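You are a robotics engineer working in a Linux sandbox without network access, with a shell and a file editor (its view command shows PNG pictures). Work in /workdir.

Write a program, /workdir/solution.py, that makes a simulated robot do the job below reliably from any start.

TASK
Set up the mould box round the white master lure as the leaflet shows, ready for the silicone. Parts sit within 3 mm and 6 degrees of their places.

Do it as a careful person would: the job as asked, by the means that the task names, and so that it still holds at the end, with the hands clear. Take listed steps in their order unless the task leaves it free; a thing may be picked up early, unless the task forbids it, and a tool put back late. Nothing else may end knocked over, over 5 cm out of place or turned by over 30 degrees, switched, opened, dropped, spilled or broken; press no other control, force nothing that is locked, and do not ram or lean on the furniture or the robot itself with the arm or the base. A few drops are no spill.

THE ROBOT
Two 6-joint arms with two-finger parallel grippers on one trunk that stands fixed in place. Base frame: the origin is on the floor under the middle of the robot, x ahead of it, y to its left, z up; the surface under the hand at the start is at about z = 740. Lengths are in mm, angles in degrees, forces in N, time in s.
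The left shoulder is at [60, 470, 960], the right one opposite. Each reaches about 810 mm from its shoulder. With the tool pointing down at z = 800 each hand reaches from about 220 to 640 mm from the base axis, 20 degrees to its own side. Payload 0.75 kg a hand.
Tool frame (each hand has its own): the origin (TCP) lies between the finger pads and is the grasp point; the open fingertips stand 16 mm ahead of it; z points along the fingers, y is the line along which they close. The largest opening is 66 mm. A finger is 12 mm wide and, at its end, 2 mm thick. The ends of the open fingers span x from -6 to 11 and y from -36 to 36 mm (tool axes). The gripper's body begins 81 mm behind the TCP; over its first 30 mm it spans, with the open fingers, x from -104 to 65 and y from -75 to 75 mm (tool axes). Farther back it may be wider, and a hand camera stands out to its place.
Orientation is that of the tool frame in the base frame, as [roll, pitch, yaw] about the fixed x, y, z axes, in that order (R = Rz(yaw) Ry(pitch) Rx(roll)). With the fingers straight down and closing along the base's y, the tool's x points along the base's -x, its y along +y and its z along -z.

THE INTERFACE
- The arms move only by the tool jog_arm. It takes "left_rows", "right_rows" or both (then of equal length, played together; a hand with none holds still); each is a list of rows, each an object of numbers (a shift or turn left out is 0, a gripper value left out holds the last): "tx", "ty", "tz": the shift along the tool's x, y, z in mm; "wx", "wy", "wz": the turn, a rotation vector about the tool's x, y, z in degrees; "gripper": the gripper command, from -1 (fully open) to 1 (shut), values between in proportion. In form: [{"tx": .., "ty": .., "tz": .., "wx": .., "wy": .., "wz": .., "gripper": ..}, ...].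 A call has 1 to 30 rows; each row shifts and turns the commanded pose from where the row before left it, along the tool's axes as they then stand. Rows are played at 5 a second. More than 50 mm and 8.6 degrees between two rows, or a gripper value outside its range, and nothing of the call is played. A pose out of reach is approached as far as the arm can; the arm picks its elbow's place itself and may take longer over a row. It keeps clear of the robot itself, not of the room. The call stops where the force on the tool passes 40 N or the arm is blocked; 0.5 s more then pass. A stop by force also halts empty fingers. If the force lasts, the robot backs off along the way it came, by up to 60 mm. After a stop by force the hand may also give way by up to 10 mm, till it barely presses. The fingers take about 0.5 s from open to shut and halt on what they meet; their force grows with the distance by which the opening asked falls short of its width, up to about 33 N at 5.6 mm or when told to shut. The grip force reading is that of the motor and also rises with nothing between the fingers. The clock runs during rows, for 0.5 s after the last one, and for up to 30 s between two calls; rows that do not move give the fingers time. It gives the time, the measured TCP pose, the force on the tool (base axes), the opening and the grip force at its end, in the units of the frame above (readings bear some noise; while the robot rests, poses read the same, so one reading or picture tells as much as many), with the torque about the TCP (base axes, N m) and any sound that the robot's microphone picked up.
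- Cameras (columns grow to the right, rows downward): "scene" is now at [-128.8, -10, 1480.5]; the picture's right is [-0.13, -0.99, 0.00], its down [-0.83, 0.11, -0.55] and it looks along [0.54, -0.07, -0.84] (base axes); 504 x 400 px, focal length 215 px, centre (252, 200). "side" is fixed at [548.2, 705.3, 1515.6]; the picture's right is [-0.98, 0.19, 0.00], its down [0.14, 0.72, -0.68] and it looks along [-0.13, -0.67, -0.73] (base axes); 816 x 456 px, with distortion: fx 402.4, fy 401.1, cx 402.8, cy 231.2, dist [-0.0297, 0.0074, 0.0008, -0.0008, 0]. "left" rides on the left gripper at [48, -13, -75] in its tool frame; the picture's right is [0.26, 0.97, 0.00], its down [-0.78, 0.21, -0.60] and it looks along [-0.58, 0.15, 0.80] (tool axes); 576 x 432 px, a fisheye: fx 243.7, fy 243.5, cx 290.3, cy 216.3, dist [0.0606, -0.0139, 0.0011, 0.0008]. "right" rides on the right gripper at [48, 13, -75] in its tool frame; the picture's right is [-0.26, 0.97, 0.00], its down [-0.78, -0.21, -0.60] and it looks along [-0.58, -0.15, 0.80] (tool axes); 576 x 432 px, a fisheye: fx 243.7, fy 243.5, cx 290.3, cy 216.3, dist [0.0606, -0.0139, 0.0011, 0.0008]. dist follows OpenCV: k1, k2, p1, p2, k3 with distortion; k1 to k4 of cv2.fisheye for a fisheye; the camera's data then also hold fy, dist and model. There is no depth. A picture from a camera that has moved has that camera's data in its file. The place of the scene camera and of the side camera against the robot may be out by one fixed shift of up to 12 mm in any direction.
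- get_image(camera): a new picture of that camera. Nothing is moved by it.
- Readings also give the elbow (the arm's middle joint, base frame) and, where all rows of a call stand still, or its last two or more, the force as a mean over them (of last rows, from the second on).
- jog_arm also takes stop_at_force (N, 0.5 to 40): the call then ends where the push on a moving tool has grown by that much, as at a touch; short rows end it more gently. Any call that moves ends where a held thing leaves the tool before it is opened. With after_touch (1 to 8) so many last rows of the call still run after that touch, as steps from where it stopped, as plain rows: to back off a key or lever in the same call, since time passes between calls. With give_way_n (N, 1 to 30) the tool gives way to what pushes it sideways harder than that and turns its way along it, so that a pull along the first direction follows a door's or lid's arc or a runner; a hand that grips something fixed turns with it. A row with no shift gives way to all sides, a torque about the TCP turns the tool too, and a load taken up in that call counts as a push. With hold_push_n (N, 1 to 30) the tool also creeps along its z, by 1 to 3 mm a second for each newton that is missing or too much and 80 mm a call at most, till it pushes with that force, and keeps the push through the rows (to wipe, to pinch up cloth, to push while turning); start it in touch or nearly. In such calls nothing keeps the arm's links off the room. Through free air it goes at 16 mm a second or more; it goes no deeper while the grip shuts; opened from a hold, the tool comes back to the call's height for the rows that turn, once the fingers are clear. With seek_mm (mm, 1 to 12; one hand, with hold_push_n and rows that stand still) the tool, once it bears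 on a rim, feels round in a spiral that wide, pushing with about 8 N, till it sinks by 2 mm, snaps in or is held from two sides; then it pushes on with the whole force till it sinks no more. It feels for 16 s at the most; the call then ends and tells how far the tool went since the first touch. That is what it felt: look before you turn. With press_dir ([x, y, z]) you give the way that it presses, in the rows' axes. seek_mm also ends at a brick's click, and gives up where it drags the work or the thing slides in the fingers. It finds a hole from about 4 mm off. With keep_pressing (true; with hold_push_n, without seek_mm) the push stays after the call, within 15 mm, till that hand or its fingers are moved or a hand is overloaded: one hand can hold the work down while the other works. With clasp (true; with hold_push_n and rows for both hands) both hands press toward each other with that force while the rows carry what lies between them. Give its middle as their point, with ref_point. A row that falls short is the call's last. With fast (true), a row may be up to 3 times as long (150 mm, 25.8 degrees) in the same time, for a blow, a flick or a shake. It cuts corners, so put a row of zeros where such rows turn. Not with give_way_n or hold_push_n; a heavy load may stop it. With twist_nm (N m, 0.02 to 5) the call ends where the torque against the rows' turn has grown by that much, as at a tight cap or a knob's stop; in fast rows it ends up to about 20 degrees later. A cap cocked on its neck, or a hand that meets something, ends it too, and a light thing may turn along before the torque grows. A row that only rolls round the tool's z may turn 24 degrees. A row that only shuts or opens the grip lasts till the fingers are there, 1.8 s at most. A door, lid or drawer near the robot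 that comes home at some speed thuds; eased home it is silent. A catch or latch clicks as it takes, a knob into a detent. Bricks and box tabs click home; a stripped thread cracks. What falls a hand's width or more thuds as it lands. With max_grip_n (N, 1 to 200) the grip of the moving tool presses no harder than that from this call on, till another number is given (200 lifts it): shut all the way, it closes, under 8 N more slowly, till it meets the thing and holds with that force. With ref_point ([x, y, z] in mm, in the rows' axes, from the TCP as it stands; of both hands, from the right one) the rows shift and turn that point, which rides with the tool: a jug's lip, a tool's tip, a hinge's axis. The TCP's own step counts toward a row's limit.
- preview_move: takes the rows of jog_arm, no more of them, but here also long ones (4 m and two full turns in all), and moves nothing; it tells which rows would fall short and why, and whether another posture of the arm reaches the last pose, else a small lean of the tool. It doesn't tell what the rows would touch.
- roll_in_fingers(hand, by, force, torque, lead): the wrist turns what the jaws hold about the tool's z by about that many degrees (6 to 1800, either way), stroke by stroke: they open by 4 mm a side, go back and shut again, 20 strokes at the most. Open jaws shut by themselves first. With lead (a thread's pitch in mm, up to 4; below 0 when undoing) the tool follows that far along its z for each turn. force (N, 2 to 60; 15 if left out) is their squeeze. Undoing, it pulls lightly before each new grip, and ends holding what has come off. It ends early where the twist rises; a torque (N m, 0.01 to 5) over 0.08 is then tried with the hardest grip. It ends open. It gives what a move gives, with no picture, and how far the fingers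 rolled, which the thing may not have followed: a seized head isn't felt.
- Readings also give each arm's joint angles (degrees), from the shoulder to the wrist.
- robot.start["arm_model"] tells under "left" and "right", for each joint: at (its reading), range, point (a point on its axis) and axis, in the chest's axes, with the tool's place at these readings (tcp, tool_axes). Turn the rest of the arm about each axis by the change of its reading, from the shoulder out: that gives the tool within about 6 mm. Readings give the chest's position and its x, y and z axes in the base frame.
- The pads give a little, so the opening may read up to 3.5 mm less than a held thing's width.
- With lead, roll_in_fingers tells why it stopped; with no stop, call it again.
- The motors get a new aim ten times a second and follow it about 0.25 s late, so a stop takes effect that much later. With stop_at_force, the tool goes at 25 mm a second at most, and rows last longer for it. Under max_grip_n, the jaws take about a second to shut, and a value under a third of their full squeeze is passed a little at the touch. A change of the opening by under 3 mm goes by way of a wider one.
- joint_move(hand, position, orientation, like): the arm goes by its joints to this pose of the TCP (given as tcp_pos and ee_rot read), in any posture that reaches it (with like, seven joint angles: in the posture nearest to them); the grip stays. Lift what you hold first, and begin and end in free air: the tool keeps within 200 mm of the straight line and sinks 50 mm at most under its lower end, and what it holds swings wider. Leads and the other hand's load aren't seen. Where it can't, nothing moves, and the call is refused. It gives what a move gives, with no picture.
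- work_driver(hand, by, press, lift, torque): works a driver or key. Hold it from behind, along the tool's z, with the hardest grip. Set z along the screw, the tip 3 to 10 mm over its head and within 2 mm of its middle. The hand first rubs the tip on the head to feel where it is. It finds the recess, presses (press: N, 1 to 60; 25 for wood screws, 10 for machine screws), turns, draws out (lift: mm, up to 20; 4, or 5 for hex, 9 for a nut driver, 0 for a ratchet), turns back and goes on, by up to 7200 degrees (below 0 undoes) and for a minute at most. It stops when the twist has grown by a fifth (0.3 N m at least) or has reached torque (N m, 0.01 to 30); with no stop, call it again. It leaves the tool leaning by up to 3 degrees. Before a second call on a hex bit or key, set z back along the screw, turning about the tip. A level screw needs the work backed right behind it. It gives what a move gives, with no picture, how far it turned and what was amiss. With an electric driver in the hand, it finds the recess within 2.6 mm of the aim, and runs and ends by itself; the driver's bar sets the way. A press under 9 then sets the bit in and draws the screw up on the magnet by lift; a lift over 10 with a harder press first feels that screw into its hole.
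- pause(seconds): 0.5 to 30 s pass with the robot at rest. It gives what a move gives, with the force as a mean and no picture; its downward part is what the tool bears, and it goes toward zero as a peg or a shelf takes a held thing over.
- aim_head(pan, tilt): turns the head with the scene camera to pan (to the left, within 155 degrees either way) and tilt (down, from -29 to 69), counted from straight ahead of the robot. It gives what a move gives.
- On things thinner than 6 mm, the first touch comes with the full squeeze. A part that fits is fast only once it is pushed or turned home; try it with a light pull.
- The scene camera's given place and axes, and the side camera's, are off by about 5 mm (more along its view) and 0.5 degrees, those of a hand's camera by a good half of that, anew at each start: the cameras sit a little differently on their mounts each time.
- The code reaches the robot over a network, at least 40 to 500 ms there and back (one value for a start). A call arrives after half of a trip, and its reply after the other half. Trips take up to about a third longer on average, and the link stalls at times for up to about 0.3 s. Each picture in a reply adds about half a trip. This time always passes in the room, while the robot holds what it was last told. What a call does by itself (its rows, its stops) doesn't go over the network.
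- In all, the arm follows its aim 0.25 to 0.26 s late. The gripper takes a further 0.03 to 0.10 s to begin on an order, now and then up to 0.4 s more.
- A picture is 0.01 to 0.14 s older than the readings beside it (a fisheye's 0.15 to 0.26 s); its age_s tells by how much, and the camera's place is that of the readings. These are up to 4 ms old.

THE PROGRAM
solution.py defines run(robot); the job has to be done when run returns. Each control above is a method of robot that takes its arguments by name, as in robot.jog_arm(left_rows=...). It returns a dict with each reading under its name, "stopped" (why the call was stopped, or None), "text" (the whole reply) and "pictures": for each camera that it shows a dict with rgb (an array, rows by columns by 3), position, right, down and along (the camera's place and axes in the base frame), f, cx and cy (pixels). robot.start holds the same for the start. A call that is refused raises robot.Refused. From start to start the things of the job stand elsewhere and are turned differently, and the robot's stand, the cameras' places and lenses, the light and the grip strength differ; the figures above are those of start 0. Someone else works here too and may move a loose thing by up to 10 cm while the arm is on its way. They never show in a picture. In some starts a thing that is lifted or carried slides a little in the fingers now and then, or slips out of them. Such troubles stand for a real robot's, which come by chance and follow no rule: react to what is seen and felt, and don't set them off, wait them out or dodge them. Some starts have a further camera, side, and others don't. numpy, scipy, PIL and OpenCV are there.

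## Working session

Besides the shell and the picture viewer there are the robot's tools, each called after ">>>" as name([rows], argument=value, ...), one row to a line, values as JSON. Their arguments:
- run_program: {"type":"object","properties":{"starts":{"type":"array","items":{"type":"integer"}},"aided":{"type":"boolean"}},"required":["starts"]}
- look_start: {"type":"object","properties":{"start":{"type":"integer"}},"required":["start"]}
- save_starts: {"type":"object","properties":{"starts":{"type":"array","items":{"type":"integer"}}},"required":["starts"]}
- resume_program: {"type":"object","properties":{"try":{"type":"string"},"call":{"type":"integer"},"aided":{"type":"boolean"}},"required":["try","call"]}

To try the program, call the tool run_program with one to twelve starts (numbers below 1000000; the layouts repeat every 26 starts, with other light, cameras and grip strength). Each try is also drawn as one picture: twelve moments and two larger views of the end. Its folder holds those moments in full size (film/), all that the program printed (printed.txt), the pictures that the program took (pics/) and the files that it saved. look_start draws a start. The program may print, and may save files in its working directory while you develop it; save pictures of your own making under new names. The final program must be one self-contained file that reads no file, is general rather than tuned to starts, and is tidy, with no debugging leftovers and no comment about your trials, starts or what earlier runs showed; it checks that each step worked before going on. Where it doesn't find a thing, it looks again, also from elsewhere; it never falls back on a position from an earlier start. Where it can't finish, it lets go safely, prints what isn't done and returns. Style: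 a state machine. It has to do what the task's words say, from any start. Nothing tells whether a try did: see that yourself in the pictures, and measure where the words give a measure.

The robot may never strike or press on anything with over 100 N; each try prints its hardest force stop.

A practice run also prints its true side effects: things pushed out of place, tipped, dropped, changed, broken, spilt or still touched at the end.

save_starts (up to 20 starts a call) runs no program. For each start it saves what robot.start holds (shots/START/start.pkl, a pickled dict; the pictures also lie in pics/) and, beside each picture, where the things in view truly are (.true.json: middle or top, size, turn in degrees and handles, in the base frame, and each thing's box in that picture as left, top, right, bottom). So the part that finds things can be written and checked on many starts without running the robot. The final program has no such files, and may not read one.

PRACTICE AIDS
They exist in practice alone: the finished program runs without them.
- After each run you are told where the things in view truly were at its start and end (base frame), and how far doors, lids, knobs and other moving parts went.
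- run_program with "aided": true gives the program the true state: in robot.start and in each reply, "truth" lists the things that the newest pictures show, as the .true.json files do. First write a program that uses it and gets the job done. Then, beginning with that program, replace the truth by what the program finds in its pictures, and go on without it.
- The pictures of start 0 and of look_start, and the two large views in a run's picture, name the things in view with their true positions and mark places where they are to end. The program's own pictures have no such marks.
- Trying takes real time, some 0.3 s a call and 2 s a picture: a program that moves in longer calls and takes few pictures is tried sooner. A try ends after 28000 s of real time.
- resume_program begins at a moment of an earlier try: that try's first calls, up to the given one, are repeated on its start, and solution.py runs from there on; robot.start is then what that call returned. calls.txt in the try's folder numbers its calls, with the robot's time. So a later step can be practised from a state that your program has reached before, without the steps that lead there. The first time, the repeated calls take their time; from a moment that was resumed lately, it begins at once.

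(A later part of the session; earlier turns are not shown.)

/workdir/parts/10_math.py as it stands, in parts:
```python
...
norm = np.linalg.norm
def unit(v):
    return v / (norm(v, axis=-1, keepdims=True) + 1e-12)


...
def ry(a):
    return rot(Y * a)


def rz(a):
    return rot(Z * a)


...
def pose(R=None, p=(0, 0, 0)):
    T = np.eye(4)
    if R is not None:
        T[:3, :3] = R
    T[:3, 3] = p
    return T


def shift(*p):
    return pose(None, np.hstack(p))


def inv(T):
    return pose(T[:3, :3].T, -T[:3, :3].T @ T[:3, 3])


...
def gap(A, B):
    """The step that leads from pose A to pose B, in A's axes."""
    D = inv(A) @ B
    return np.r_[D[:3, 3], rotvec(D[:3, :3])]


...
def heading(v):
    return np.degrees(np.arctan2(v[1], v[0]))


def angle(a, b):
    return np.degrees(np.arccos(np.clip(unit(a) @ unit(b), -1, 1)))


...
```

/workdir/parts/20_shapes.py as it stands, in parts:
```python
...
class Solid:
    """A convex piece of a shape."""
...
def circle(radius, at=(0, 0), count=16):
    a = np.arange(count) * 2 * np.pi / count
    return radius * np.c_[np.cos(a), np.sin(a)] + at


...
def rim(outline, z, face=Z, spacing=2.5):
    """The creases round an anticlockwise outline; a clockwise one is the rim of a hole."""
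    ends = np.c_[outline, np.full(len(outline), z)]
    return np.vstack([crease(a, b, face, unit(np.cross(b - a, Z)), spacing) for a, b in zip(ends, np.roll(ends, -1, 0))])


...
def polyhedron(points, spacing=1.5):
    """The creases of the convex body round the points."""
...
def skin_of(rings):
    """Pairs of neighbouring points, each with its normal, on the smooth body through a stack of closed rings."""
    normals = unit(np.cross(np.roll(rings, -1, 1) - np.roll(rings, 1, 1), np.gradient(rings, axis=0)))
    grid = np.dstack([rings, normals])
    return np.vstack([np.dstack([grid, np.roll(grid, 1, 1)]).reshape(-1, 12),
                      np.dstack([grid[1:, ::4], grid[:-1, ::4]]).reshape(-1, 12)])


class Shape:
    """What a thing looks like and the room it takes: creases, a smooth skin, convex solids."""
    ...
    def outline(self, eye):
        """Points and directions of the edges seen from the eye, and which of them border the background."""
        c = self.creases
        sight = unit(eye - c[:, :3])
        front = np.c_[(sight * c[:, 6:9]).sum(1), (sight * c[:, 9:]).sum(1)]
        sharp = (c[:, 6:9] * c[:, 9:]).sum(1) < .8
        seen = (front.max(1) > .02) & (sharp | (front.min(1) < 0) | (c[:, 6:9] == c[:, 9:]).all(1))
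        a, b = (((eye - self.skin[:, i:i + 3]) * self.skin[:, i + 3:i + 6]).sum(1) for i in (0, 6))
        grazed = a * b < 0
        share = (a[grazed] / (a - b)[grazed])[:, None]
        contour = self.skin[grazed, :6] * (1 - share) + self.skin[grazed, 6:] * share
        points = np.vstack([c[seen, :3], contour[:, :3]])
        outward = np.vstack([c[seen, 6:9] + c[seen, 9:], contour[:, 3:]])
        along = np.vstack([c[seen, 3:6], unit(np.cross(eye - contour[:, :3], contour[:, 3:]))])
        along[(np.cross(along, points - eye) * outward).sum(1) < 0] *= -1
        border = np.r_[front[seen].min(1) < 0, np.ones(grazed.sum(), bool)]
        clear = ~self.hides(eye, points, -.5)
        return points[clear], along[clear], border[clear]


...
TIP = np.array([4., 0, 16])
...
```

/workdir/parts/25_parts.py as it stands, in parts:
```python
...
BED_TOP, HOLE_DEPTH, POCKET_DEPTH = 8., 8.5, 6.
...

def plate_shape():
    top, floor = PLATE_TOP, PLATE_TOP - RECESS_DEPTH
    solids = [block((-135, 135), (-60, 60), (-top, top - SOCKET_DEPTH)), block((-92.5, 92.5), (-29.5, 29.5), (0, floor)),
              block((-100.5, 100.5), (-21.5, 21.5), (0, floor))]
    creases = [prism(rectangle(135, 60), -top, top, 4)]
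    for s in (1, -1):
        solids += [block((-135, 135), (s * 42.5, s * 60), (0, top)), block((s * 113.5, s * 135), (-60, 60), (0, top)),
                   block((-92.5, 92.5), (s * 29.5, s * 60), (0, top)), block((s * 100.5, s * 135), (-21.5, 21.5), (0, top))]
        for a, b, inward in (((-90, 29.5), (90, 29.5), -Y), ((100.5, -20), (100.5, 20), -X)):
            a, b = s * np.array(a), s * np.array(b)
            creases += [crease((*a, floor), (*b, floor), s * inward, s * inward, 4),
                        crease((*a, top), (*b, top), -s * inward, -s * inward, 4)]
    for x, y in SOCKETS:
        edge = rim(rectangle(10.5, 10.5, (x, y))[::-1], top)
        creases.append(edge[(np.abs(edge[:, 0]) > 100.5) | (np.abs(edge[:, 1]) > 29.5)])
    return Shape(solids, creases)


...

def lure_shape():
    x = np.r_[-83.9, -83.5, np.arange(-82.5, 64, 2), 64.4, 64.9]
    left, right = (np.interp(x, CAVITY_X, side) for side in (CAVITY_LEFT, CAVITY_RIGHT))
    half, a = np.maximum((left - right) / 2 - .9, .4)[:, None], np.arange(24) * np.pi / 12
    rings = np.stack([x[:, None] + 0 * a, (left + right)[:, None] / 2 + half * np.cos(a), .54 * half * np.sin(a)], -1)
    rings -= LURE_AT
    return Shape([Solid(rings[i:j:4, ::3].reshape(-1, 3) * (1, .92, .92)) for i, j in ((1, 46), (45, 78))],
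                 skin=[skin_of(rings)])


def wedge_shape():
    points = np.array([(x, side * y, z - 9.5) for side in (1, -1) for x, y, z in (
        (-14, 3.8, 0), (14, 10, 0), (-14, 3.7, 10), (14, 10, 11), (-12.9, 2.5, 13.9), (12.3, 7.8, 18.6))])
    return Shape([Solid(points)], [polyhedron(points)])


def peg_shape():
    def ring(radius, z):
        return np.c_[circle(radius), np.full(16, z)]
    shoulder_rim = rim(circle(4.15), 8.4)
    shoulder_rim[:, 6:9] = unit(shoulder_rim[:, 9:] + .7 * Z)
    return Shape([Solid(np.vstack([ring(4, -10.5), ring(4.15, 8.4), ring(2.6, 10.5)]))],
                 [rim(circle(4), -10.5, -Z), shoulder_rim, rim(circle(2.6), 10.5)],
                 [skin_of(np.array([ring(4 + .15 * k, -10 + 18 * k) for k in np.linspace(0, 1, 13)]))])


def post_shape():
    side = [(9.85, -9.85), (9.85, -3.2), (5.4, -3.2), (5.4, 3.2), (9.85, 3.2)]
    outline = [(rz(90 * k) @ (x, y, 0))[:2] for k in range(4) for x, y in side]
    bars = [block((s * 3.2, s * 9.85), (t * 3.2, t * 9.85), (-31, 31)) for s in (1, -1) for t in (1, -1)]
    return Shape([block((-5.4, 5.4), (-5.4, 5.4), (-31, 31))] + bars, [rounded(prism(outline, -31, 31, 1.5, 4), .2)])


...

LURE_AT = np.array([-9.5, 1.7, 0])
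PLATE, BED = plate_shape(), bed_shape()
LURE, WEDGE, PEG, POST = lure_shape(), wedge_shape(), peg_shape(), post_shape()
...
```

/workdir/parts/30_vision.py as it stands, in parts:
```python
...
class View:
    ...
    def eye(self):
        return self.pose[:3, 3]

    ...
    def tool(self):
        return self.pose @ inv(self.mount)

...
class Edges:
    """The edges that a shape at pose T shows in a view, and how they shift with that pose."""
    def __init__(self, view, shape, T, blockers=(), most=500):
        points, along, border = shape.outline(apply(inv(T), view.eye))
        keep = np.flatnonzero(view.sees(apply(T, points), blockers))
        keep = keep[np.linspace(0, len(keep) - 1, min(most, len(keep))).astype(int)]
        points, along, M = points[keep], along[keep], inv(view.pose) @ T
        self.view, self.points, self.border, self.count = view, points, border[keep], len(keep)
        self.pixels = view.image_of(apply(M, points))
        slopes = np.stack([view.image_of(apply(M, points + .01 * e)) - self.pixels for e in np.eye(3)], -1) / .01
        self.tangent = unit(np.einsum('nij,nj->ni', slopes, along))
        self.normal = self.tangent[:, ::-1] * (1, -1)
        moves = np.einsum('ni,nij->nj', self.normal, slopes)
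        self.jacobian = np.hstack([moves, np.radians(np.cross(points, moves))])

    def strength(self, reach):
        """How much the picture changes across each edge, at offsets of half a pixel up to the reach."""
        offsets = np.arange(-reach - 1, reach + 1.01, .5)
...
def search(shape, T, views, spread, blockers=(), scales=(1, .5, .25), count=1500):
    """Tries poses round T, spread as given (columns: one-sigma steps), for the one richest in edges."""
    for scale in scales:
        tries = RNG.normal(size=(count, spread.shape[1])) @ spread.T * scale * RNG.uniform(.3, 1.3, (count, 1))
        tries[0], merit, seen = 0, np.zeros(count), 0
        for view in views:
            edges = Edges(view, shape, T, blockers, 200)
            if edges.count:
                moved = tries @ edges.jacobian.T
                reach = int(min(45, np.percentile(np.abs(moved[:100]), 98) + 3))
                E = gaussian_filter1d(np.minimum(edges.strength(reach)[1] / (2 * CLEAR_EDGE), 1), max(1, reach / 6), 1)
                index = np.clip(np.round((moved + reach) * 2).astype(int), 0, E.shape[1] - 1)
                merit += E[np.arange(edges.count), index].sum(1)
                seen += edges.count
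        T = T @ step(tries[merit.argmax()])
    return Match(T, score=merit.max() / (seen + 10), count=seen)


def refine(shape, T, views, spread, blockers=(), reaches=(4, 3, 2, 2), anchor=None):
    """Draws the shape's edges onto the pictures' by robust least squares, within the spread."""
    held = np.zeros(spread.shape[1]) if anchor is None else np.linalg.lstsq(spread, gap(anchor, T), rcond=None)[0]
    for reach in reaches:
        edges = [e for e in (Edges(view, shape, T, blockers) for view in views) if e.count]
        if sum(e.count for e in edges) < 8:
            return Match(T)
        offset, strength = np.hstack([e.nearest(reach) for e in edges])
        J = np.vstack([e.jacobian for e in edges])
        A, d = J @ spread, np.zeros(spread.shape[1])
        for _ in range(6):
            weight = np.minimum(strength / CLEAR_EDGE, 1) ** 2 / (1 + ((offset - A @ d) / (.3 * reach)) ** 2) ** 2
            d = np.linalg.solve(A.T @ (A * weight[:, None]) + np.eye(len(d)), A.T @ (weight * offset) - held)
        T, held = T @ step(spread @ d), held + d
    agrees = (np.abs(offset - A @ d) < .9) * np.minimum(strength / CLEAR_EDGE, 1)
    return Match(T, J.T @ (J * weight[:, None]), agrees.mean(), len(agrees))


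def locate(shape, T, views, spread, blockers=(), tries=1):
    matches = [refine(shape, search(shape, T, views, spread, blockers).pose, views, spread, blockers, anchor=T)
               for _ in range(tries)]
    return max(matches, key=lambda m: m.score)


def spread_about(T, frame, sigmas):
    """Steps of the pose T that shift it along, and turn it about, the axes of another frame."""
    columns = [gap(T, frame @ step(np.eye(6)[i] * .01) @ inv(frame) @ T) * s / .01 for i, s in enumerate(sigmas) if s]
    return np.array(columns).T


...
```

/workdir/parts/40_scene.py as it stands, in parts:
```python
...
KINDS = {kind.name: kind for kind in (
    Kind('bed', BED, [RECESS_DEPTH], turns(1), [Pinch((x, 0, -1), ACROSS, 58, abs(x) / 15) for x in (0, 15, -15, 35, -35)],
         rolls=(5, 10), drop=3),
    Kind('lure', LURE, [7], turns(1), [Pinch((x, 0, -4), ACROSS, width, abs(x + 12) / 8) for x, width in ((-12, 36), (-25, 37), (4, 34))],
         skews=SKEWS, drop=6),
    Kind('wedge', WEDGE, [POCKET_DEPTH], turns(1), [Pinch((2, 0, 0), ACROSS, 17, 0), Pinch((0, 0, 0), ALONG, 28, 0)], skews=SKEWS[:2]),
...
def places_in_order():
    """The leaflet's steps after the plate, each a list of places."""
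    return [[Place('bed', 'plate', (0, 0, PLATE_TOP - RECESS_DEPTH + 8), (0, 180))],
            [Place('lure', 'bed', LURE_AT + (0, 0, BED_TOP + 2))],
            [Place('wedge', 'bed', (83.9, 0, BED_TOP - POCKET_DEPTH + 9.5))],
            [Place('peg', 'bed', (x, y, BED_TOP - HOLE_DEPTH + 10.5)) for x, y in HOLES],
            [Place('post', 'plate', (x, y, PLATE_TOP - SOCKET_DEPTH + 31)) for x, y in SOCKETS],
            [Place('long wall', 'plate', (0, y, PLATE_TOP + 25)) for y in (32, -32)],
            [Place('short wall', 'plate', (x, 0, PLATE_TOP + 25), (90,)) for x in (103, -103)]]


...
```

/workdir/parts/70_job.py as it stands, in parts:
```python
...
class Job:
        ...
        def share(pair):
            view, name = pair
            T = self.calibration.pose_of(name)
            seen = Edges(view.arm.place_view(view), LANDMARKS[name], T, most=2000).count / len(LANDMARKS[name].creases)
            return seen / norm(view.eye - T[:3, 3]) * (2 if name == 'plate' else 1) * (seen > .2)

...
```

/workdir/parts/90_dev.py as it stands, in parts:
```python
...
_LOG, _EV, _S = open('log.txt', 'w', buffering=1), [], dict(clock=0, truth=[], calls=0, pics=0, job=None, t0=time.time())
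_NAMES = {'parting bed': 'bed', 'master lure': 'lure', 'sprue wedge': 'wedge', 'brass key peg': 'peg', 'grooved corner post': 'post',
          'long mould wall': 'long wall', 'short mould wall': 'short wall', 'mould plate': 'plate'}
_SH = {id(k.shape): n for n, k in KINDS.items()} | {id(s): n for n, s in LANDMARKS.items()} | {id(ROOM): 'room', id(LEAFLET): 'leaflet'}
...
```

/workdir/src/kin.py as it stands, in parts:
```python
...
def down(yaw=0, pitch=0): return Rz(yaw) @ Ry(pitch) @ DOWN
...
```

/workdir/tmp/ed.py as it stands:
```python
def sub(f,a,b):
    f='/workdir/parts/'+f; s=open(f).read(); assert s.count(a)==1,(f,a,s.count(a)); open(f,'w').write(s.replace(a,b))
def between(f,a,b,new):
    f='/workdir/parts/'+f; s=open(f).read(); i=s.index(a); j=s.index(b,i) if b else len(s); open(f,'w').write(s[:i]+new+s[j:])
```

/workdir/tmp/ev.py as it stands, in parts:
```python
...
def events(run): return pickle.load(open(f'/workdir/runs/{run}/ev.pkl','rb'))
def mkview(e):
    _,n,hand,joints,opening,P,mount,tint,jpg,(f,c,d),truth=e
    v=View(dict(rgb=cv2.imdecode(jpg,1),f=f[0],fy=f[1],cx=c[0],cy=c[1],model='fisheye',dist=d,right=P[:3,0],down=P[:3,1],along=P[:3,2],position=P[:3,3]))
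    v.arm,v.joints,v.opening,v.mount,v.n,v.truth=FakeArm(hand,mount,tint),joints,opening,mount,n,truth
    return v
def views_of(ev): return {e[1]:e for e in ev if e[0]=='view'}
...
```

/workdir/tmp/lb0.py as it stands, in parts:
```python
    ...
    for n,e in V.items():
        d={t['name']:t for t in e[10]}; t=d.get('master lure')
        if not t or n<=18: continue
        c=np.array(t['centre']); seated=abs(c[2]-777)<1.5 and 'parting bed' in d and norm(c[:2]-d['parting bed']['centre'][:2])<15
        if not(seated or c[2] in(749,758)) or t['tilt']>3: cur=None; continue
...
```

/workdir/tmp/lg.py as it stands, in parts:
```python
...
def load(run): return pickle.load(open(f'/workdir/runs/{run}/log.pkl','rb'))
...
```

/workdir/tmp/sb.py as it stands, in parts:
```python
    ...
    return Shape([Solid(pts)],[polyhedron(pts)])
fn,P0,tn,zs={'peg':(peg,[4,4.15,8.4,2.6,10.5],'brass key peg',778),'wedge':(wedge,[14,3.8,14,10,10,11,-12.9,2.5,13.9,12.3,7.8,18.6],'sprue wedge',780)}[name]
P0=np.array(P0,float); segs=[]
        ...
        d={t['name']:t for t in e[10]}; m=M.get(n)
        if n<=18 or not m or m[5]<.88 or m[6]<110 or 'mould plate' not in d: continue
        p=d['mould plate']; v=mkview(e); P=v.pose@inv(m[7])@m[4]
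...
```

View /workdir/tmp/a.png

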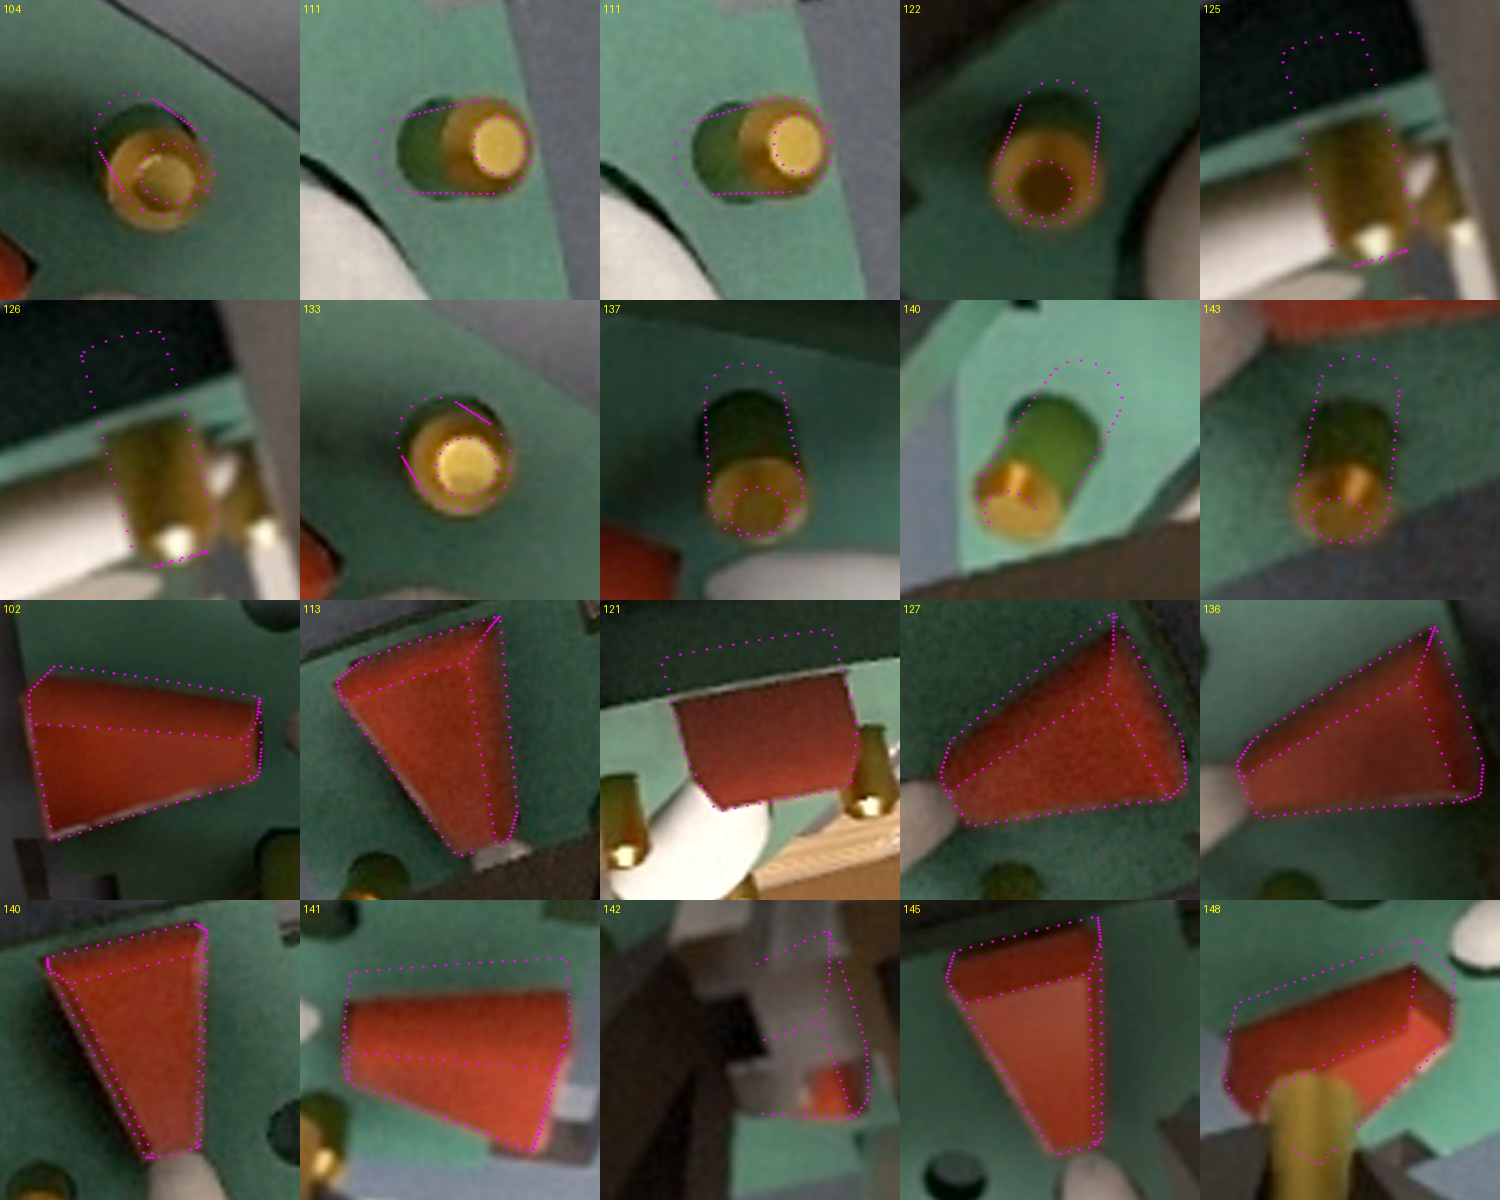

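```bash
cd /workdir; cat > tmp/e1.py <<'E'
import sys; sys.path.insert(0,'/workdir/tmp')
from ed import *
between('25_parts.py','def lure_shape','def post_shape','''def lure_shape():
    """The lure as it lies on level ground, its tail a little down."""
    x, a = np.r_[-74.4, -74, np.arange(-73, 74, 2), 73.7, 74], np.arange(24) * np.pi / 12
    middle, width, height = (np.interp(x, LURE_SECTIONS[0], row)[:, None] for row in LURE_SECTIONS[1:])
    bulge = 1 + .07 * np.sin(2 * a) ** 2
    rings = np.stack([x[:, None] + 0 * a, middle + width * np.cos(a) * bulge, height * np.sin(a) * bulge], -1) @ ry(2).T
    return Shape([Solid(rings[i:j:4, ::3].reshape(-1, 3) * (1, .92, .92)) for i, j in ((1, 46), (45, 78))],
                 skin=[skin_of(rings)])


def wedge_shape():
    points = np.array([(x, side * y, z - 9.5) for side in (1, -1) for x, y, z in (
        (-14.2, 3.8, 0), (14, 10.1, 0), (-14.2, 3.8, 9.9), (14, 10.1, 12.4), (-13.1, 2.8, 14.4), (12.3, 8, 18.8))])
    return Shape([Solid(points)], [polyhedron(points)])


def peg_shape():
    def ring(radius, z):
        return np.c_[circle(radius), np.full(16, z)]
    shoulder_rim = rim(circle(4.45), 8.6)
    shoulder_rim[:, 6:9] = unit(shoulder_rim[:, 9:] + .7 * Z)
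    return Shape([Solid(np.vstack([ring(4.1, -10.5), ring(4.4, 8.6), ring(2.7, 10.7)]))],
                 [rim(circle(4.15), -10.5, -Z), shoulder_rim, rim(circle(2.7), 10.7)],
                 [skin_of(np.array([ring(4.1 + .25 * k, -10 + 18 * k) for k in np.linspace(0, 1, 13)]))])


''')
sub('25_parts.py','''

def plate_shape''','''# The lure's cross-sections: x, the middle in y, half the width, half the height.
LURE_SECTIONS = np.array([
    [-74.4, -73, -70, -65, -58, -48, -36, -22, -8, 8, 25, 42, 56, 65.7, 71.1, 74],
    [-1.8, -1.4, -.8, -.7, -1.3, -1.8, -1, .1, -.1, -.8, -1.7, -2.4, -2.6, -2.5, -2.2, -1.9],
    [1, 2.9, 5.8, 8.7, 11.7, 14.8, 16.8, 18.4, 18, 16.7, 13.2, 9.5, 7.3, 5.5, 4.1, 1.3],
    [1, 2.5, 4.2, 5.7, 7, 8.2, 8.8, 9.4, 9.1, 8.4, 7.1, 5.5, 4.2, 3.2, 2.2, .7]])


def plate_shape''')
sub('25_parts.py','LURE_AT = np.array([-9.5, 1.7, 0])\n','')
sub('40_scene.py',"LURE_AT + (0, 0, BED_TOP + 2)","(-9.5, 2, BED_TOP + 1.1)")
sub('20_shapes.py',"sum(1) < .8","sum(1) < .6")
sub('30_vision.py',"""        self.jacobian = np.hstack([moves, np.radians(np.cross(points, moves))])
""","""        self.jacobian = np.hstack([moves, np.radians(np.cross(points, moves))])
        _, cell, crowd = np.unique((self.pixels // 2.5) @ (1, 1e4), return_inverse=True, return_counts=True)
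        self.share = 1 / crowd[cell]
""")
sub('30_vision.py',"""        J = np.vstack([e.jacobian for e in edges])
""","""        J, share = np.vstack([e.jacobian for e in edges]), np.hstack([e.share for e in edges])
""")
sub('30_vision.py',"weight = np.minimum(strength","weight = share * np.minimum(strength")
sub('30_vision.py',"agrees.mean(), len(agrees))","np.average(agrees, weights=share), len(agrees))")
sub('30_vision.py',"merit += E[np.arange(edges.count), index].sum(1)\n                seen += edges.count","merit += E[np.arange(edges.count), index] @ edges.share\n                seen += edges.share.sum()")
E
python3 tmp/e1.py; cat > tmp/hd0.py <<'E'
"""dataset of in-hand views: per grasp the prior hold and the views"""
import sys,re; sys.path.insert(0,'/workdir/tmp')
from ev import *
out=[]
for run in sorted(os.listdir('/workdir/runs')):
    if run[:3] not in sys.argv[1:]: continue
    try: ev=events(run)
    except Exception: continue
    V=views_of(ev); kind=None; cur=None
    for l in open(f'/workdir/runs/{run}/log.txt'):
        m=re.search(r'CHOOSE (bed|lure|wedge|peg|post|long wall|short wall) \[',l)
        if m: kind=m[1]; tilt=re.search(r'tilt(-?\d+)',l)[1]; skew='SKEW' in l; cur=None
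        m=re.search(r' GRASP p(\d+) hold',l)
        if m:
            n=int(m[1]); ms=[e for e in ev if e[0]=='match' and e[1]==n and e[2]==kind]; v=mkview(V[n]); e=ms[-2]
            cur=dict(run=run,kind=kind,tilt=int(tilt),skew=skew,hold=inv(e[7]@inv(v.mount))@e[3],views=[V[n]]); out.append(cur); continue
        m=re.search(r'(obs|SET_DOWN CHECK) p(\d+)',l)
        if m and cur and len(cur['views'])<3: cur['views'].append(V[int(m[2])])
pickle.dump(out,open('/workdir/tmp/holds.pkl','wb')); print(collections.Counter(o['kind'] for o in out))
E
python3 tmp/hd0.py 014 015; cat > tmp/hd1.py <<'E'
import sys; sys.path.insert(0,'/workdir/tmp')
from ev import *
D=pickle.load(open('/workdir/tmp/holds.pkl','rb'))
def fit(v,k,hold,sig,tries=2):
    T=v.tool@hold; return locate(KINDS[k].shape,T,[v],spread_about(T,v.tool@shift(TIP),sig),(),tries)
def rel(v,hold,m): return gap(shift(TIP),inv(v.tool)@m.pose@inv(hold)@shift(TIP))
for k in sys.argv[1:]:
    R=[]
    for d in [d for d in D if d['kind']==k and not d['skew']][:40]:
        for e in d['views']:
            v=mkview(e); h=d['hold']@(pose(ry(-2)) if k=='lure' else np.eye(4))
            f=fit(v,k,h,(.5,.5,.5,1,.5,1)); s=fit(v,k,h,(4,.5,5,1,10,1),3)
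            E=Edges(v,KINDS[k].shape,f.pose); mv=np.abs(E.jacobian@gap(f.pose,s.pose))
            R.append(np.r_[f.score,s.score,f.count,np.percentile(mv,90) if len(mv) else 0,rel(v,h,f),rel(v,h,s)])
            if s.score>1.2*f.score+4/(f.count+1): print('  ',d['run'],e[1],d['tilt'],R[-1][:4],R[-1][10:].round(1))
    R=np.array(R); print(k,len(R),'score',np.percentile(R[:,0],(5,50)),np.percentile(R[:,1],(5,50)),'firm',np.median(R[:,4:10],0),R[:,4:10].std(0),'\n   slid',np.median(R[:,10:],0),np.percentile(np.abs(R[:,10:]),68,axis=0))
E
python3 tmp/hd1.py peg wedge lure post "long wall" "short wall" bed
```

```text
Counter({'peg': 48, 'lure': 30, 'bed': 28, 'post': 25, 'wedge': 21, 'long wall': 10, 'short wall': 5})
   015_start1 92 18 [ 0.6   0.9  28.    2.82] [-1.8  0.2  0.8 -0.2 -4.3  0.1]
   015_start1 99 0 [ 0.4   0.62 30.    2.29] [-1.7  0.1  0.4 -0.1 -0.5  0. ]
   015_start1 100 0 [ 0.38  0.71 29.    2.97] [ 0.5  0.  -0.8  0.2  7.2  0. ]
   015_start11 126 55 [ 0.3   0.85 34.    2.18] [-1.2  0.1 -0.6  0.1  2.4  0. ]
   015_start11 127 55 [ 0.04  0.96 35.    3.52] [-0.3 -0.1 -0.8 -0.1  7.1 -0. ]
   015_start11 128 55 [ 0.16  0.92 35.    3.82] [-0.2 -0.1 -0.8 -0.1  7.3 -0.1]
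   015_start13 43 40 [ 0.48  0.86 28.    1.99] [-0.4 -0.1  0.8  0.1 -6.3 -0. ]
   015_start13 51 20 [ 0.61  1.   31.    2.71] [-1.8 -0.3  1.8  0.2 -3.4 -0.1]
   015_start13 58 15 [ 0.51  0.83 20.    2.61] [-0.5 -0.1  2.   0.  -3.8  0. ]
   015_start13 63 10 [ 0.61  1.   20.    1.65] [-1.4  0.1  0.5 -0.2 -1.9  0. ]
   015_start13 65 10 [ 0.5   0.93 20.    1.16] [-1.4  0.1  1.  -0.3  0.2  0.1]
   015_start16 43 50 [ 0.11  0.79 25.    5.37] [-2.1  0.  -0.8 -0.1 -0.5 -0.1]
   015_start16 44 50 [ 0.08  1.   25.    5.55] [-2.1 -0.  -0.8 -0.1 -0.3 -0.1]
   015_start16 49 30 [ 0.48  0.77 23.    1.4 ] [-1.4  0.2  1.4 -0.1 -1.   0. ]
   015_start16 60 -10 [ 0.43  0.69 26.    2.86] [-0.2  0.   0.3  0.   7.3  0. ]
   015_start17 73 19 [ 0.42  0.71 28.    3.72] [-1.6 -0.1 -0.3  0.3 -4.5 -0.1]
   015_start17 74 19 [ 0.48  0.76 28.    3.83] [-1.7 -0.   0.2  0.3 -4.7 -0.1]
   015_start17 75 19 [ 0.5   0.82 28.    1.43] [-1.6 -0.   1.9 -0.3  0.1  0.1]
   015_start18 113 15 [ 0.61  0.89 30.    1.83] [-0.7  0.1 -0.5 -0.2 -4.4  0.1]
   015_start22 63 45 [ 0.15  0.72 26.    6.99] [-2.9  0.2 -0.  -0.1 -5.9  0.2]
   015_start22 64 45 [ 0.16  0.68 26.    6.83] [-3.8  0.1  2.8 -0.  -1.2  0. ]
peg 113 score [0.25 0.7 ] [0.6  0.85] firm [-0.18  0.05 -0.1   0.    0.   -0.  ] [0.28 0.13 0.14 0.11 0.05 0.05] 
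   slid [-0.41  0.02 -0.04 -0.02 -0.47 -0.  ] [1.11 0.12 0.92 0.14 3.83 0.07]
   014_start12 38 -34 [  0.56   0.86 110.     2.18] [ 1.5  0.2 -1.6 -0.2  9.5 -0.8]
   014_start12 39 -34 [  0.65   0.87 110.     2.22] [ 1.5  0.2 -1.7 -0.3  8.9 -0.7]
   014_start17 46 -10 [ 0.47  0.8  82.    1.24] [ 0.8 -0.4 -2.   0.1  2.3 -0.2]
   015_start1 47 -25 [  0.55   0.75 103.     1.28] [ 0.9  0.7 -0.6 -1.   4.3  1. ]
   015_start11 97 -20 [ 0.58  0.81 78.    1.37] [-1.3  0.1  4.7  0.2  0.2  0. ]
   015_start11 98 -20 [  0.48   0.74 102.     4.52] [  3.3   0.   -5.6   0.4 -12.6   0.1]
   015_start11 99 -20 [  0.59   0.8  102.     1.88] [ 1.3  0.   0.1  0.6  2.9 -0.3]
   015_start11 122 -20 [  0.5    0.73 102.     2.33] [ 1.9 -0.  -3.  -0.   3.   0.4]
   015_start13 39 -10 [ 0.56  0.87 94.    2.65] [ 2.9 -0.  -3.2  1.1 -1.3 -0.2]
   015_start22 52 0 [  0.45   0.67 100.     3.98] [ 0.3  0.  -0.9  1.6 21.4 -0.9]
   015_start24 45 35 [ 0.68  0.86 79.    1.15] [ 0.5  0.3 -1.1  0.1  2.9  0.3]
wedge 58 score [0.48 0.68] [0.61 0.76] firm [ 0.1   0.11  0.08 -0.01  0.05 -0.08] [0.43 0.24 0.26 0.37 0.15 0.41] 
   slid [ 0.48  0.05 -0.27  0.01  1.35 -0.12] [1.21 0.29 1.92 0.36 4.42 0.4 ]
   014_start11 43 -4 [  0.66   1.   110.     2.21] [ 2.4  0.1 -1.5  0.2 -0.7  0.3]
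   014_start17 38 15 [  0.7    0.89 111.     3.76] [ 2.4  0.1 -1.8  0.3  0.   0.3]
   014_start17 39 15 [  0.66   0.93 111.     5.84] [ 3.5 -0.1 -2.5  0.1  0.2  0.3]
   014_start17 40 15 [  0.65   0.97 111.     6.68] [ 3.8 -0.1 -2.8 -0.1 -0.2  0.4]
   014_start5 27 -6 [  0.68   0.92 115.     2.53] [ 2.7 -0.3 -1.1 -0.1 -1.4  0.1]
   015_start11 49 -4 [  0.7    0.92 112.     2.43] [ 3.  -0.1 -0.7 -0.1 -1.  -0. ]
   015_start11 50 -4 [  0.58   0.94 110.     3.74] [ 3.1  0.1 -1.7  0.1 -0.7 -0.1]
   015_start11 51 -4 [  0.63   1.   111.     3.72] [ 2.7  0.1 -1.8  0.2  0.  -0. ]
   015_start16 26 -13 [  0.56   0.91 138.     1.97] [ 2.1  0.1  0.9  0.  -4.9 -0.9]
   015_start16 27 -13 [  0.74   0.94 138.     1.94] [ 1.7  0.2 -0.5  0.4 -3.3 -0.6]
   015_start16 28 -13 [  0.69   0.98 138.     2.74] [ 2.   0.2 -0.6  0.4 -4.1 -0.8]
   015_start17 32 16 [  0.66   0.9  111.     4.76] [ 2.9 -0.1 -2.1 -0.1 -0.2  0. ]
   015_start17 33 16 [  0.69   0.94 111.     5.02] [ 2.8 -0.2 -2.3 -0.3  0.   0. ]
lure 57 score [0.65 0.86] [0.8  0.93] firm [ 0.14  0.06 -0.36  0.15  0.03  0.14] [0.24 0.2  0.45 0.34 0.22 0.27] 
   slid [ 0.11  0.08 -1.    0.05  0.03  0.14] [1.18 0.19 1.44 0.18 0.89 0.28]
   015_start1 113 -20 [  0.51   0.67 123.     1.66] [-0.1 -0.3  2.9  0.2 -1.1 -0.6]
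post 73 score [0.6 0.7] [0.61 0.72] firm [ 0.04  0.   -0.01 -0.29  0.12 -0.14] [0.46 0.16 0.23 0.58 0.21 0.49] 
   slid [-0.07 -0.02  0.26 -0.29  0.33 -0.11] [0.74 0.2  1.06 0.62 0.65 0.38]
   015_start13 102 0 [ 0.6   0.89 83.    2.74] [ 0.1  0.4  9.5 -0.2 -4.9 -0.1]
   015_start13 103 0 [ 0.66  0.99 82.    2.26] [ 0.1  0.6  8.7 -0.4 -3.2 -0.1]
   015_start13 104 0 [ 0.65  0.96 83.    2.3 ] [-0.2  0.6  8.7 -0.5 -3.5 -0.2]
   015_start16 114 -20 [ 0.64  0.98 89.    1.8 ] [-4.   0.7  8.2 -1.5 -0.6 -0.1]
   015_start16 115 -20 [ 0.67  0.98 89.    1.83] [-3.3  0.6  8.6 -1.4 -0.2  0. ]
long wall 29 score [0.64 0.93] [0.88 0.96] firm [-0.    0.04 -0.03 -0.22 -0.03  0.31] [0.03 0.59 0.13 0.53 0.06 0.28] 
   slid [-0.09  0.17 -0.26 -0.24 -0.33  0.04] [0.17 0.29 2.62 0.68 1.6  0.27]
short wall 14 score [0.84 0.91] [0.81 0.91] firm [ 0.05  0.02 -0.04 -0.57  0.02  0.14] [0.17 0.1  0.03 0.33 0.06 0.24] 
   slid [ 0.33  0.13 -1.4  -0.52  0.11  0.3 ] [0.53 0.16 1.45 0.55 1.12 0.38]
   015_start16 21 -25 [  0.59   0.96 285.     6.14] [-1.7 -0.   5.  -0.5 -1.5 -0.4]
   015_start16 22 -25 [  0.62   0.95 285.     6.42] [-1.6 -0.   4.9 -0.5 -1.5 -0.4]
   015_start17 21 10 [  0.74   0.95 272.     1.66] [ 0.6 -0.1  4.4  0.  -0.1 -0.2]
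   015_start17 22 10 [  0.71   0.93 272.     1.41] [ 0.6 -0.1  4.4 -0.2 -0.1 -0.1]
bed 68 score [0.77 0.92] [0.86 0.94] firm [ 0.01  0.03 -0.12  0.06  0.05 -0.02] [0.25 0.25 0.65 0.59 0.19 0.27] 
   slid [ 0.01  0.03 -0.13  0.    0.04 -0.02] [0.37 0.06 0.28 0.45 0.12 0.16]
```

```bash
cd /workdir; cat > tmp/hd2.py <<'E'
import sys; sys.path.insert(0,'/workdir/tmp')
from ev import *
D=pickle.load(open('/workdir/tmp/holds.pkl','rb'))
TN={'bed':'parting bed','lure':'master lure','wedge':'sprue wedge','peg':'brass key peg','post':'grooved corner post','long wall':'long mould wall','short wall':'short mould wall'}
def fit(v,k,hold,sig,tries=2):
    T=v.tool@hold; return locate(KINDS[k].shape,T,[v],spread_about(T,v.tool@shift(TIP),sig),(),tries)
PM={}
def plate(run,n):
    if run not in PM: PM[run]={e[1]:e for e in events(run) if e[0]=='match' and e[2]=='plate'}
    return PM[run].get(n)
SIG=[(.5,.5,.5,1,.5,1),(1,.5,1,1,1.5,1),(1.5,.5,2,1,4,1),(4,.5,5,1,10,1)]
for k in sys.argv[1:]:
    R=[]
    for d in [d for d in D if d['kind']==k and not d['skew']]:
        for e in d['views'][1:]:
            m=plate(d['run'],e[1]); p=[t for t in e[10] if t['name']=='mould plate']; ts=[t for t in e[10] if t['name']==TN[k]]
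            if not m or m[5]<.85 or m[6]<60 or not p or not ts: continue
            v=mkview(e); h=d['hold']@(pose(ry(-2)) if k=='lure' else np.eye(4)); P=v.pose@inv(m[7])@m[4]
            C=pose(rz(heading(P[:3,0])),(*p[0]['centre'][:2],751.25))@inv(P)
            t=min(ts,key=lambda t:norm((C@v.tool@h)[:3,3]-t['centre']))
            if norm((C@v.tool@h)[:3,3]-t['centre'])>16: continue
            row=[]
            for sig in SIG:
                f=fit(v,k,h,sig,3); T=C@f.pose; er=T[:3,3]-t['centre']; up=(T@(pose(ry(2)) if k=='lure' else np.eye(4)))[:3,2]
                row.append([f.score,f.count,norm(er[:2]),er[2],abs(min(angle(up,Z),angle(-up,Z))-min(t['tilt'],180-t['tilt']))])
            R.append(row)
    R=np.array(R); print(k,len(R)); i=np.arange(len(R))
    def rep(name,j):
        r=R[i,j]; print('  %-12s'%name,'lat',np.percentile(r[:,2],(50,90,100)).round(1),'z',np.median(r[:,3]).round(1),np.percentile(np.abs(r[:,3]-np.median(r[:,3])),(90,100)).round(1),'tilt',np.percentile(r[:,4],(50,90,100)).round(1))
    for j in range(4): rep(str(j),0*i+j)
    for pen in (.04,.08,.12): rep('pen%.2f'%pen,(R[:,:,0]-np.arange(4)*pen*(.5+15/R[:,:1,1])).argmax(1))
    for pen in (.1,.15,.2): rep('13 %.2f'%pen,np.where(R[:,3,0]-R[:,1,0]>pen*(.5+15/R[:,0,1]),3,1))
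E
python3 tmp/hd2.py peg wedge lure post "short wall" bed
```

```text
peg 71
  0            lat [0.7 1.6 2.5] z -0.2 [1.3 2.2] tilt [0.5 0.9 2.4]
  1            lat [0.7 1.6 2.5] z -0.2 [1.3 2.1] tilt [0.6 0.9 2.6]
  2            lat [0.8 1.6 3. ] z 0.0 [1.2 2.5] tilt [0.7 1.9 4. ]
  3            lat [1.  2.  3.1] z 0.2 [1.8 2.6] tilt [1.4 7.1 9.3]
  pen0.04      lat [0.9 1.8 2.8] z -0.2 [1.2 2.2] tilt [0.6 2.6 8.2]
  pen0.08      lat [0.7 1.7 2.5] z -0.2 [1.3 2.2] tilt [0.5 1.4 3.2]
  pen0.12      lat [0.7 1.7 2.5] z -0.2 [1.3 2.2] tilt [0.5 0.9 2. ]
  13 0.10      lat [0.8 1.8 2.8] z -0.2 [1.4 3.1] tilt [0.7 3.2 8.2]
  13 0.15      lat [0.8 1.7 2.8] z -0.2 [1.2 2.1] tilt [0.6 1.4 5.3]
  13 0.20      lat [0.7 1.6 2.5] z -0.2 [1.3 2.1] tilt [0.6 0.9 3. ]
wedge 32
  0            lat [0.7 1.2 2.6] z 0.1 [1.4 1.7] tilt [0.5 1.3 2.6]
  1            lat [0.7 1.1 2.2] z 0.4 [1.4 2. ] tilt [0.4 1.3 2.4]
  2            lat [0.7 1.2 2.4] z 0.4 [1.8 2.7] tilt [0.8 2.7 5.4]
  3            lat [0.7 1.5 2.6] z 1.4 [4.6 7.4] tilt [ 1.2 11.5 14.7]
  pen0.04      lat [0.7 1.4 2.4] z 0.9 [2.4 7.9] tilt [ 0.9  3.2 12.7]
  pen0.08      lat [0.7 1.4 2. ] z 0.5 [2.2 8.3] tilt [ 0.6  2.5 11.6]
  pen0.12      lat [0.7 1.3 2.6] z 0.5 [1.5 2.8] tilt [0.5 1.6 4.8]
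  13 0.10      lat [0.7 1.4 2.2] z 1.1 [4.1 7.7] tilt [ 0.9  4.5 12.7]
  13 0.15      lat [0.7 1.4 2.2] z 0.9 [2.4 7.9] tilt [ 0.7  2.4 12.7]
  13 0.20      lat [0.7 1.4 2.2] z 0.4 [1.9 5.7] tilt [ 0.5  2.3 12.7]
lure 30
  0            lat [0.7 2.9 3.8] z 0.5 [1.3 1.6] tilt [0.6 1.9 7.6]
  1            lat [0.7 1.3 2.5] z 1.0 [0.6 1.2] tilt [0.6 2.1 5.3]
  2            lat [0.7 1.1 2.3] z 1.1 [0.6 1.2] tilt [0.7 1.9 4.3]
  3            lat [0.7 1.3 2.1] z 1.0 [0.6 1.3] tilt [0.7 1.8 4.1]
  pen0.04      lat [0.6 1.6 2.5] z 0.9 [0.7 1.1] tilt [0.6 2.1 4.7]
  pen0.08      lat [0.6 1.3 2.5] z 0.8 [0.7 1.2] tilt [0.6 1.9 4.7]
  pen0.12      lat [0.6 1.3 2.5] z 0.8 [0.7 1.2] tilt [0.6 1.9 5.3]
  13 0.10      lat [0.6 1.7 2.5] z 1.0 [0.5 1.2] tilt [0.6 2.1 5.3]
  13 0.15      lat [0.7 1.3 2.5] z 1.0 [0.6 1.2] tilt [0.6 2.1 5.3]
  13 0.20      lat [0.7 1.3 2.5] z 1.0 [0.6 1.2] tilt [0.6 2.1 5.3]
post 31
  0            lat [0.7 1.3 2. ] z 0.2 [1.  2.7] tilt [0.3 0.6 0.9]
  1            lat [0.7 1.6 2.3] z -0.1 [0.9 2.4] tilt [0.3 0.7 1.1]
  2            lat [0.7 1.6 2.7] z -0.1 [1.  1.8] tilt [0.4 0.8 1.3]
  3            lat [0.7 2.6 3.3] z -0.3 [1.1 2. ] tilt [0.4 0.8 3.8]
  pen0.04      lat [0.7 1.5 3.3] z 0.1 [0.9 1.6] tilt [0.3 0.6 1.1]
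  pen0.08      lat [0.7 1.5 2.2] z 0.1 [0.9 2.3] tilt [0.3 0.6 1.1]
  pen0.12      lat [0.8 1.5 2.2] z 0.1 [0.9 2.8] tilt [0.3 0.6 1.1]
  13 0.10      lat [0.7 1.6 3.3] z -0.1 [0.9 2.4] tilt [0.3 0.7 1.1]
  13 0.15      lat [0.7 1.6 2.3] z -0.1 [0.9 2.4] tilt [0.3 0.7 1.1]
  13 0.20      lat [0.7 1.6 2.3] z -0.1 [0.9 2.4] tilt [0.3 0.7 1.1]
short wall 6
  0            lat [1.3 1.7 1.9] z 0.3 [0.6 0.9] tilt [0.6 0.8 0.8]
  1            lat [1.4 1.7 1.9] z 0.3 [0.6 0.9] tilt [0.7 0.8 0.8]
  2            lat [1.4 1.8 2. ] z 0.8 [0.8 1.1] tilt [0.7 0.8 0.9]
  3            lat [1.6 2.  2.2] z 1.8 [2.4 3.1] tilt [0.7 1.5 2.3]
  pen0.04      lat [1.3 1.7 1.9] z 0.3 [0.6 0.9] tilt [0.6 0.8 0.8]
  pen0.08      lat [1.3 1.7 1.9] z 0.3 [0.6 0.9] tilt [0.6 0.8 0.8]
  pen0.12      lat [1.3 1.7 1.9] z 0.3 [0.6 0.9] tilt [0.6 0.8 0.8]
  13 0.10      lat [1.4 1.7 1.9] z 0.3 [0.6 0.9] tilt [0.7 0.8 0.8]
  13 0.15      lat [1.4 1.7 1.9] z 0.3 [0.6 0.9] tilt [0.7 0.8 0.8]
  13 0.20      lat [1.4 1.7 1.9] z 0.3 [0.6 0.9] tilt [0.7 0.8 0.8]
bed 28
  0            lat [0.8 1.4 1.8] z 0.1 [2.5 3.4] tilt [0.4 0.9 1.8]
  1            lat [0.7 1.  1.6] z 0.1 [0.6 1.2] tilt [0.4 0.7 1. ]
  2            lat [0.7 1.  1.6] z 0.1 [0.6 1.1] tilt [0.4 0.7 1. ]
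  3            lat [0.7 1.  1.6] z 0.1 [0.6 1.1] tilt [0.4 0.7 1. ]
  pen0.04      lat [0.7 1.  1.6] z 0.0 [0.6 1.3] tilt [0.4 0.7 1. ]
  pen0.08      lat [0.7 1.  1.6] z 0.0 [0.6 1.3] tilt [0.4 0.7 1. ]
  pen0.12      lat [0.7 1.  1.6] z 0.0 [0.6 1.3] tilt [0.4 0.7 1. ]
  13 0.10      lat [0.7 1.  1.6] z 0.1 [0.6 1.2] tilt [0.4 0.7 1. ]
  13 0.15      lat [0.7 1.  1.6] z 0.1 [0.6 1.2] tilt [0.4 0.7 1. ]
  13 0.20      lat [0.7 1.  1.6] z 0.1 [0.6 1.2] tilt [0.4 0.7 1. ]
```

```bash
cd /workdir; grep -h -E "  ! " runs/01[345]_*/log.txt | grep -v "joint 2 at" | cut -c1-330 | head -20; grep -H "joint 2 at" runs/01[345]_*/log.txt | grep -v start22 | cut -c1-60; grep -v -E "judge .* True|hover" runs/015_start18/log.txt | grep -B7 -m1 "joint 2" | cut -c8-170; grep -v -E "judge .* True|hover" runs/015_start11/log.txt | grep -B5 -m1 "joint 2" | cut -c8-170
```

```text
 201.8 c85    ! jog_arm stopped in row 5 (left hand): the held thing left the tool; the commanded pose is now the measured one left joints allow a turn about the tool's z of: [140.0, -210.0] / stopped in row 5 (left hand): the held thing left the tool; the commanded pose is now the measured one
 261.1 c111    ! jog_arm stopped in row 5 (left hand): the held thing left the tool; the commanded pose is now the measured one left joints allow a turn about the tool's z of: [130.0, -210.0] / stopped in row 5 (left hand): the held thing left the tool; the commanded pose is now the measured one
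 209.5 c95    ! jog_arm stopped in row 4 (left hand): the held thing left the tool; the commanded pose is now the measured one left joints allow a turn about the tool's z of: [130.0, -210.0] / stopped in row 4 (left hand): the held thing left the tool; the commanded pose is now the measured one
 300.2 c141    ! jog_arm stopped in row 4 (left hand): the held thing left the tool; the commanded pose is now the measured one left joints allow a turn about the tool's z of: [170.0, -170.0] / stopped in row 4 (left hand): the held thing left the tool; the commanded pose is now the measured one
 232.2 c119    ! jog_arm stopped in row 4 (left hand): the held thing left the tool; the commanded pose is now the measured one left joints allow a turn about the tool's z of: [190.0, -150.0] / stopped in row 4 (left hand): the held thing left the tool; the commanded pose is now the measured one
 296.8 c147    ! jog_arm stopped in row 5 (left hand): the held thing left the tool; the commanded pose is now the measured one left joints allow a turn about the tool's z of: [190.0, -160.0] / stopped in row 5 (left hand): the held thing left the tool; the commanded pose is now the measured one
 233.7 c113    ! jog_arm None left hand out of reach, approached as far as the arm can: row 23 (row 23: the arm would meet the robot's body; short by 9.0 mm and 0.0 degrees) / left joints allow a turn about the tool's z of: [110.0, -230.0]
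 123.9 c49    ! jog_arm stopped in row 6 (left hand): the held thing left the tool; the commanded pose is now the measured one left joints allow a turn about the tool's z of: [300.0, -40.0] / stopped in row 6 (left hand): the held thing left the tool; the commanded pose is now the measured one
 386.5 c200    ! jog_arm stopped in row 6 (left hand): the held thing left the tool; the commanded pose is now the measured one left joints allow a turn about the tool's z of: [40.0, -310.0] / stopped in row 6 (left hand): the held thing left the tool; the commanded pose is now the measured one
 475.4 c234    ! jog_arm None right hand out of reach, approached as far as the arm can: row 16 (row 16: the arm would meet the robot's body; short by 5.0 mm and 0.0 degrees) / right joints allow a turn about the tool's z of: [230.0, -110.0]
 241.2 c121    ! jog_arm None left hand out of reach, approached as far as the arm can: row 2 (row 2: the arm would meet the robot's body; short by 7.0 mm and 0.0 degrees) / left joints allow a turn about the tool's z of: [110.0, -230.0]
1000.5 c481    ! jog_arm stopped in row 7 (right hand): the held thing left the tool; the commanded pose is now the measured one right joints allow a turn about the tool's z of: [170.0, -170.0] / stopped in row 7 (right hand): the held thing left the tool; the commanded pose is now the measured one
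runs/013_start12/log.txt: 215.2 c107    ! jog_arm None left 
runs/015_start11/log.txt: 972.7 c535    ! jog_arm None left 
runs/015_start18/log.txt: 566.7 c260    ! jog_arm None left 
runs/015_start18/log.txt: 638.4 c293    ! jog_arm None left 
runs/015_start18/log.txt: 709.2 c325    ! jog_arm None left 
c238     sink  [ 0.4  0.9 -0.0  0.4  0.0 -0.0] F [-1.6, -0.6, 3.7]
c241 CHECK peg p70 0.87/39 TRUE [0.2 0.8 0.0] t0
c241 CHOOSE peg [464.4 381.0 759.2] -> [ 66.2 -19.0] l tilt-35 o24[0 0 2] l tilt-35 o18[0 0 2]
c245 APPROACH GRASP p71 0.91/49 [463.5 380.6 759.3] [465.0, 381.0, 759.0]
c254 GRASP p73 hold [ 0.4  0.0 -0.7  0.0  0.0  0.1] 0.94/35 o7.5 F 33.2
c257   obs p74 [-1.2  0.9 46.9 -5.4 -4.6 -0.0] 0.98/202 hold [ 2.9 -0.1 -4.0 -0.3  7.5 -1.0] 1.00/42 o7.5 TRUE [37.0 -8.9  0.0] t0
c259   obs p75 [-2.5  2.4 17.4 -0.3 -0.1 -0.0] 1.00/204 hold [ 2.9 -0.2 -4.0 -0.3  7.5 -1.1] 1.00/40 o7.5 TRUE [-3.0  3.1 15.0] t8
c260    ! jog_arm None left hand out of reach, approached as far as the arm can: row 4 (row 4: joint 2 at its end (1 is at the shoulder); short by 12.0 mm and 1.0 
c522   obs p139 [-0.4 -1.6 11.6 -3.9 -1.7 -0.0] 1.00/100 hold [ 2.9  0.4 -6.5 -0.1 10.7 -0.0] 0.53/49 o7.5 TRUE [-1.2  3.1  8.0] t42
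c525     sink  [ 0.4 -1.3  9.3 -0.7 -0.1 -0.0] F [-10.6, 8.6, 7.7]
c526   obs p140 [ 0.6 -1.9  9.4 -0.7 -0.4 -0.0] 1.00/94 hold [ 3.0  0.6 -6.5 -0.0 10.8  0.1] 0.57/51 o7.5 TRUE [-0.2  4.1  7.0] t54
c530     sink  [-1.4 -1.6  9.5 -0.1 -0.0 -0.0] F [-2.9, 1.3, 5.6]
c531   obs p141 [-1.5 -1.5  9.3 -0.0 -0.2  0.0] 1.00/92 hold [ 3.0  0.7 -6.5  0.0 10.8  0.2] 0.50/49 o7.5 TRUE [-2.2  5.1  7.0] t55
c535    ! jog_arm None left hand out of reach, approached as far as the arm can: row 2 (row 2: joint 2 at its end (1 is at the shoulder); short by 6.0 mm and 0.0 d
```

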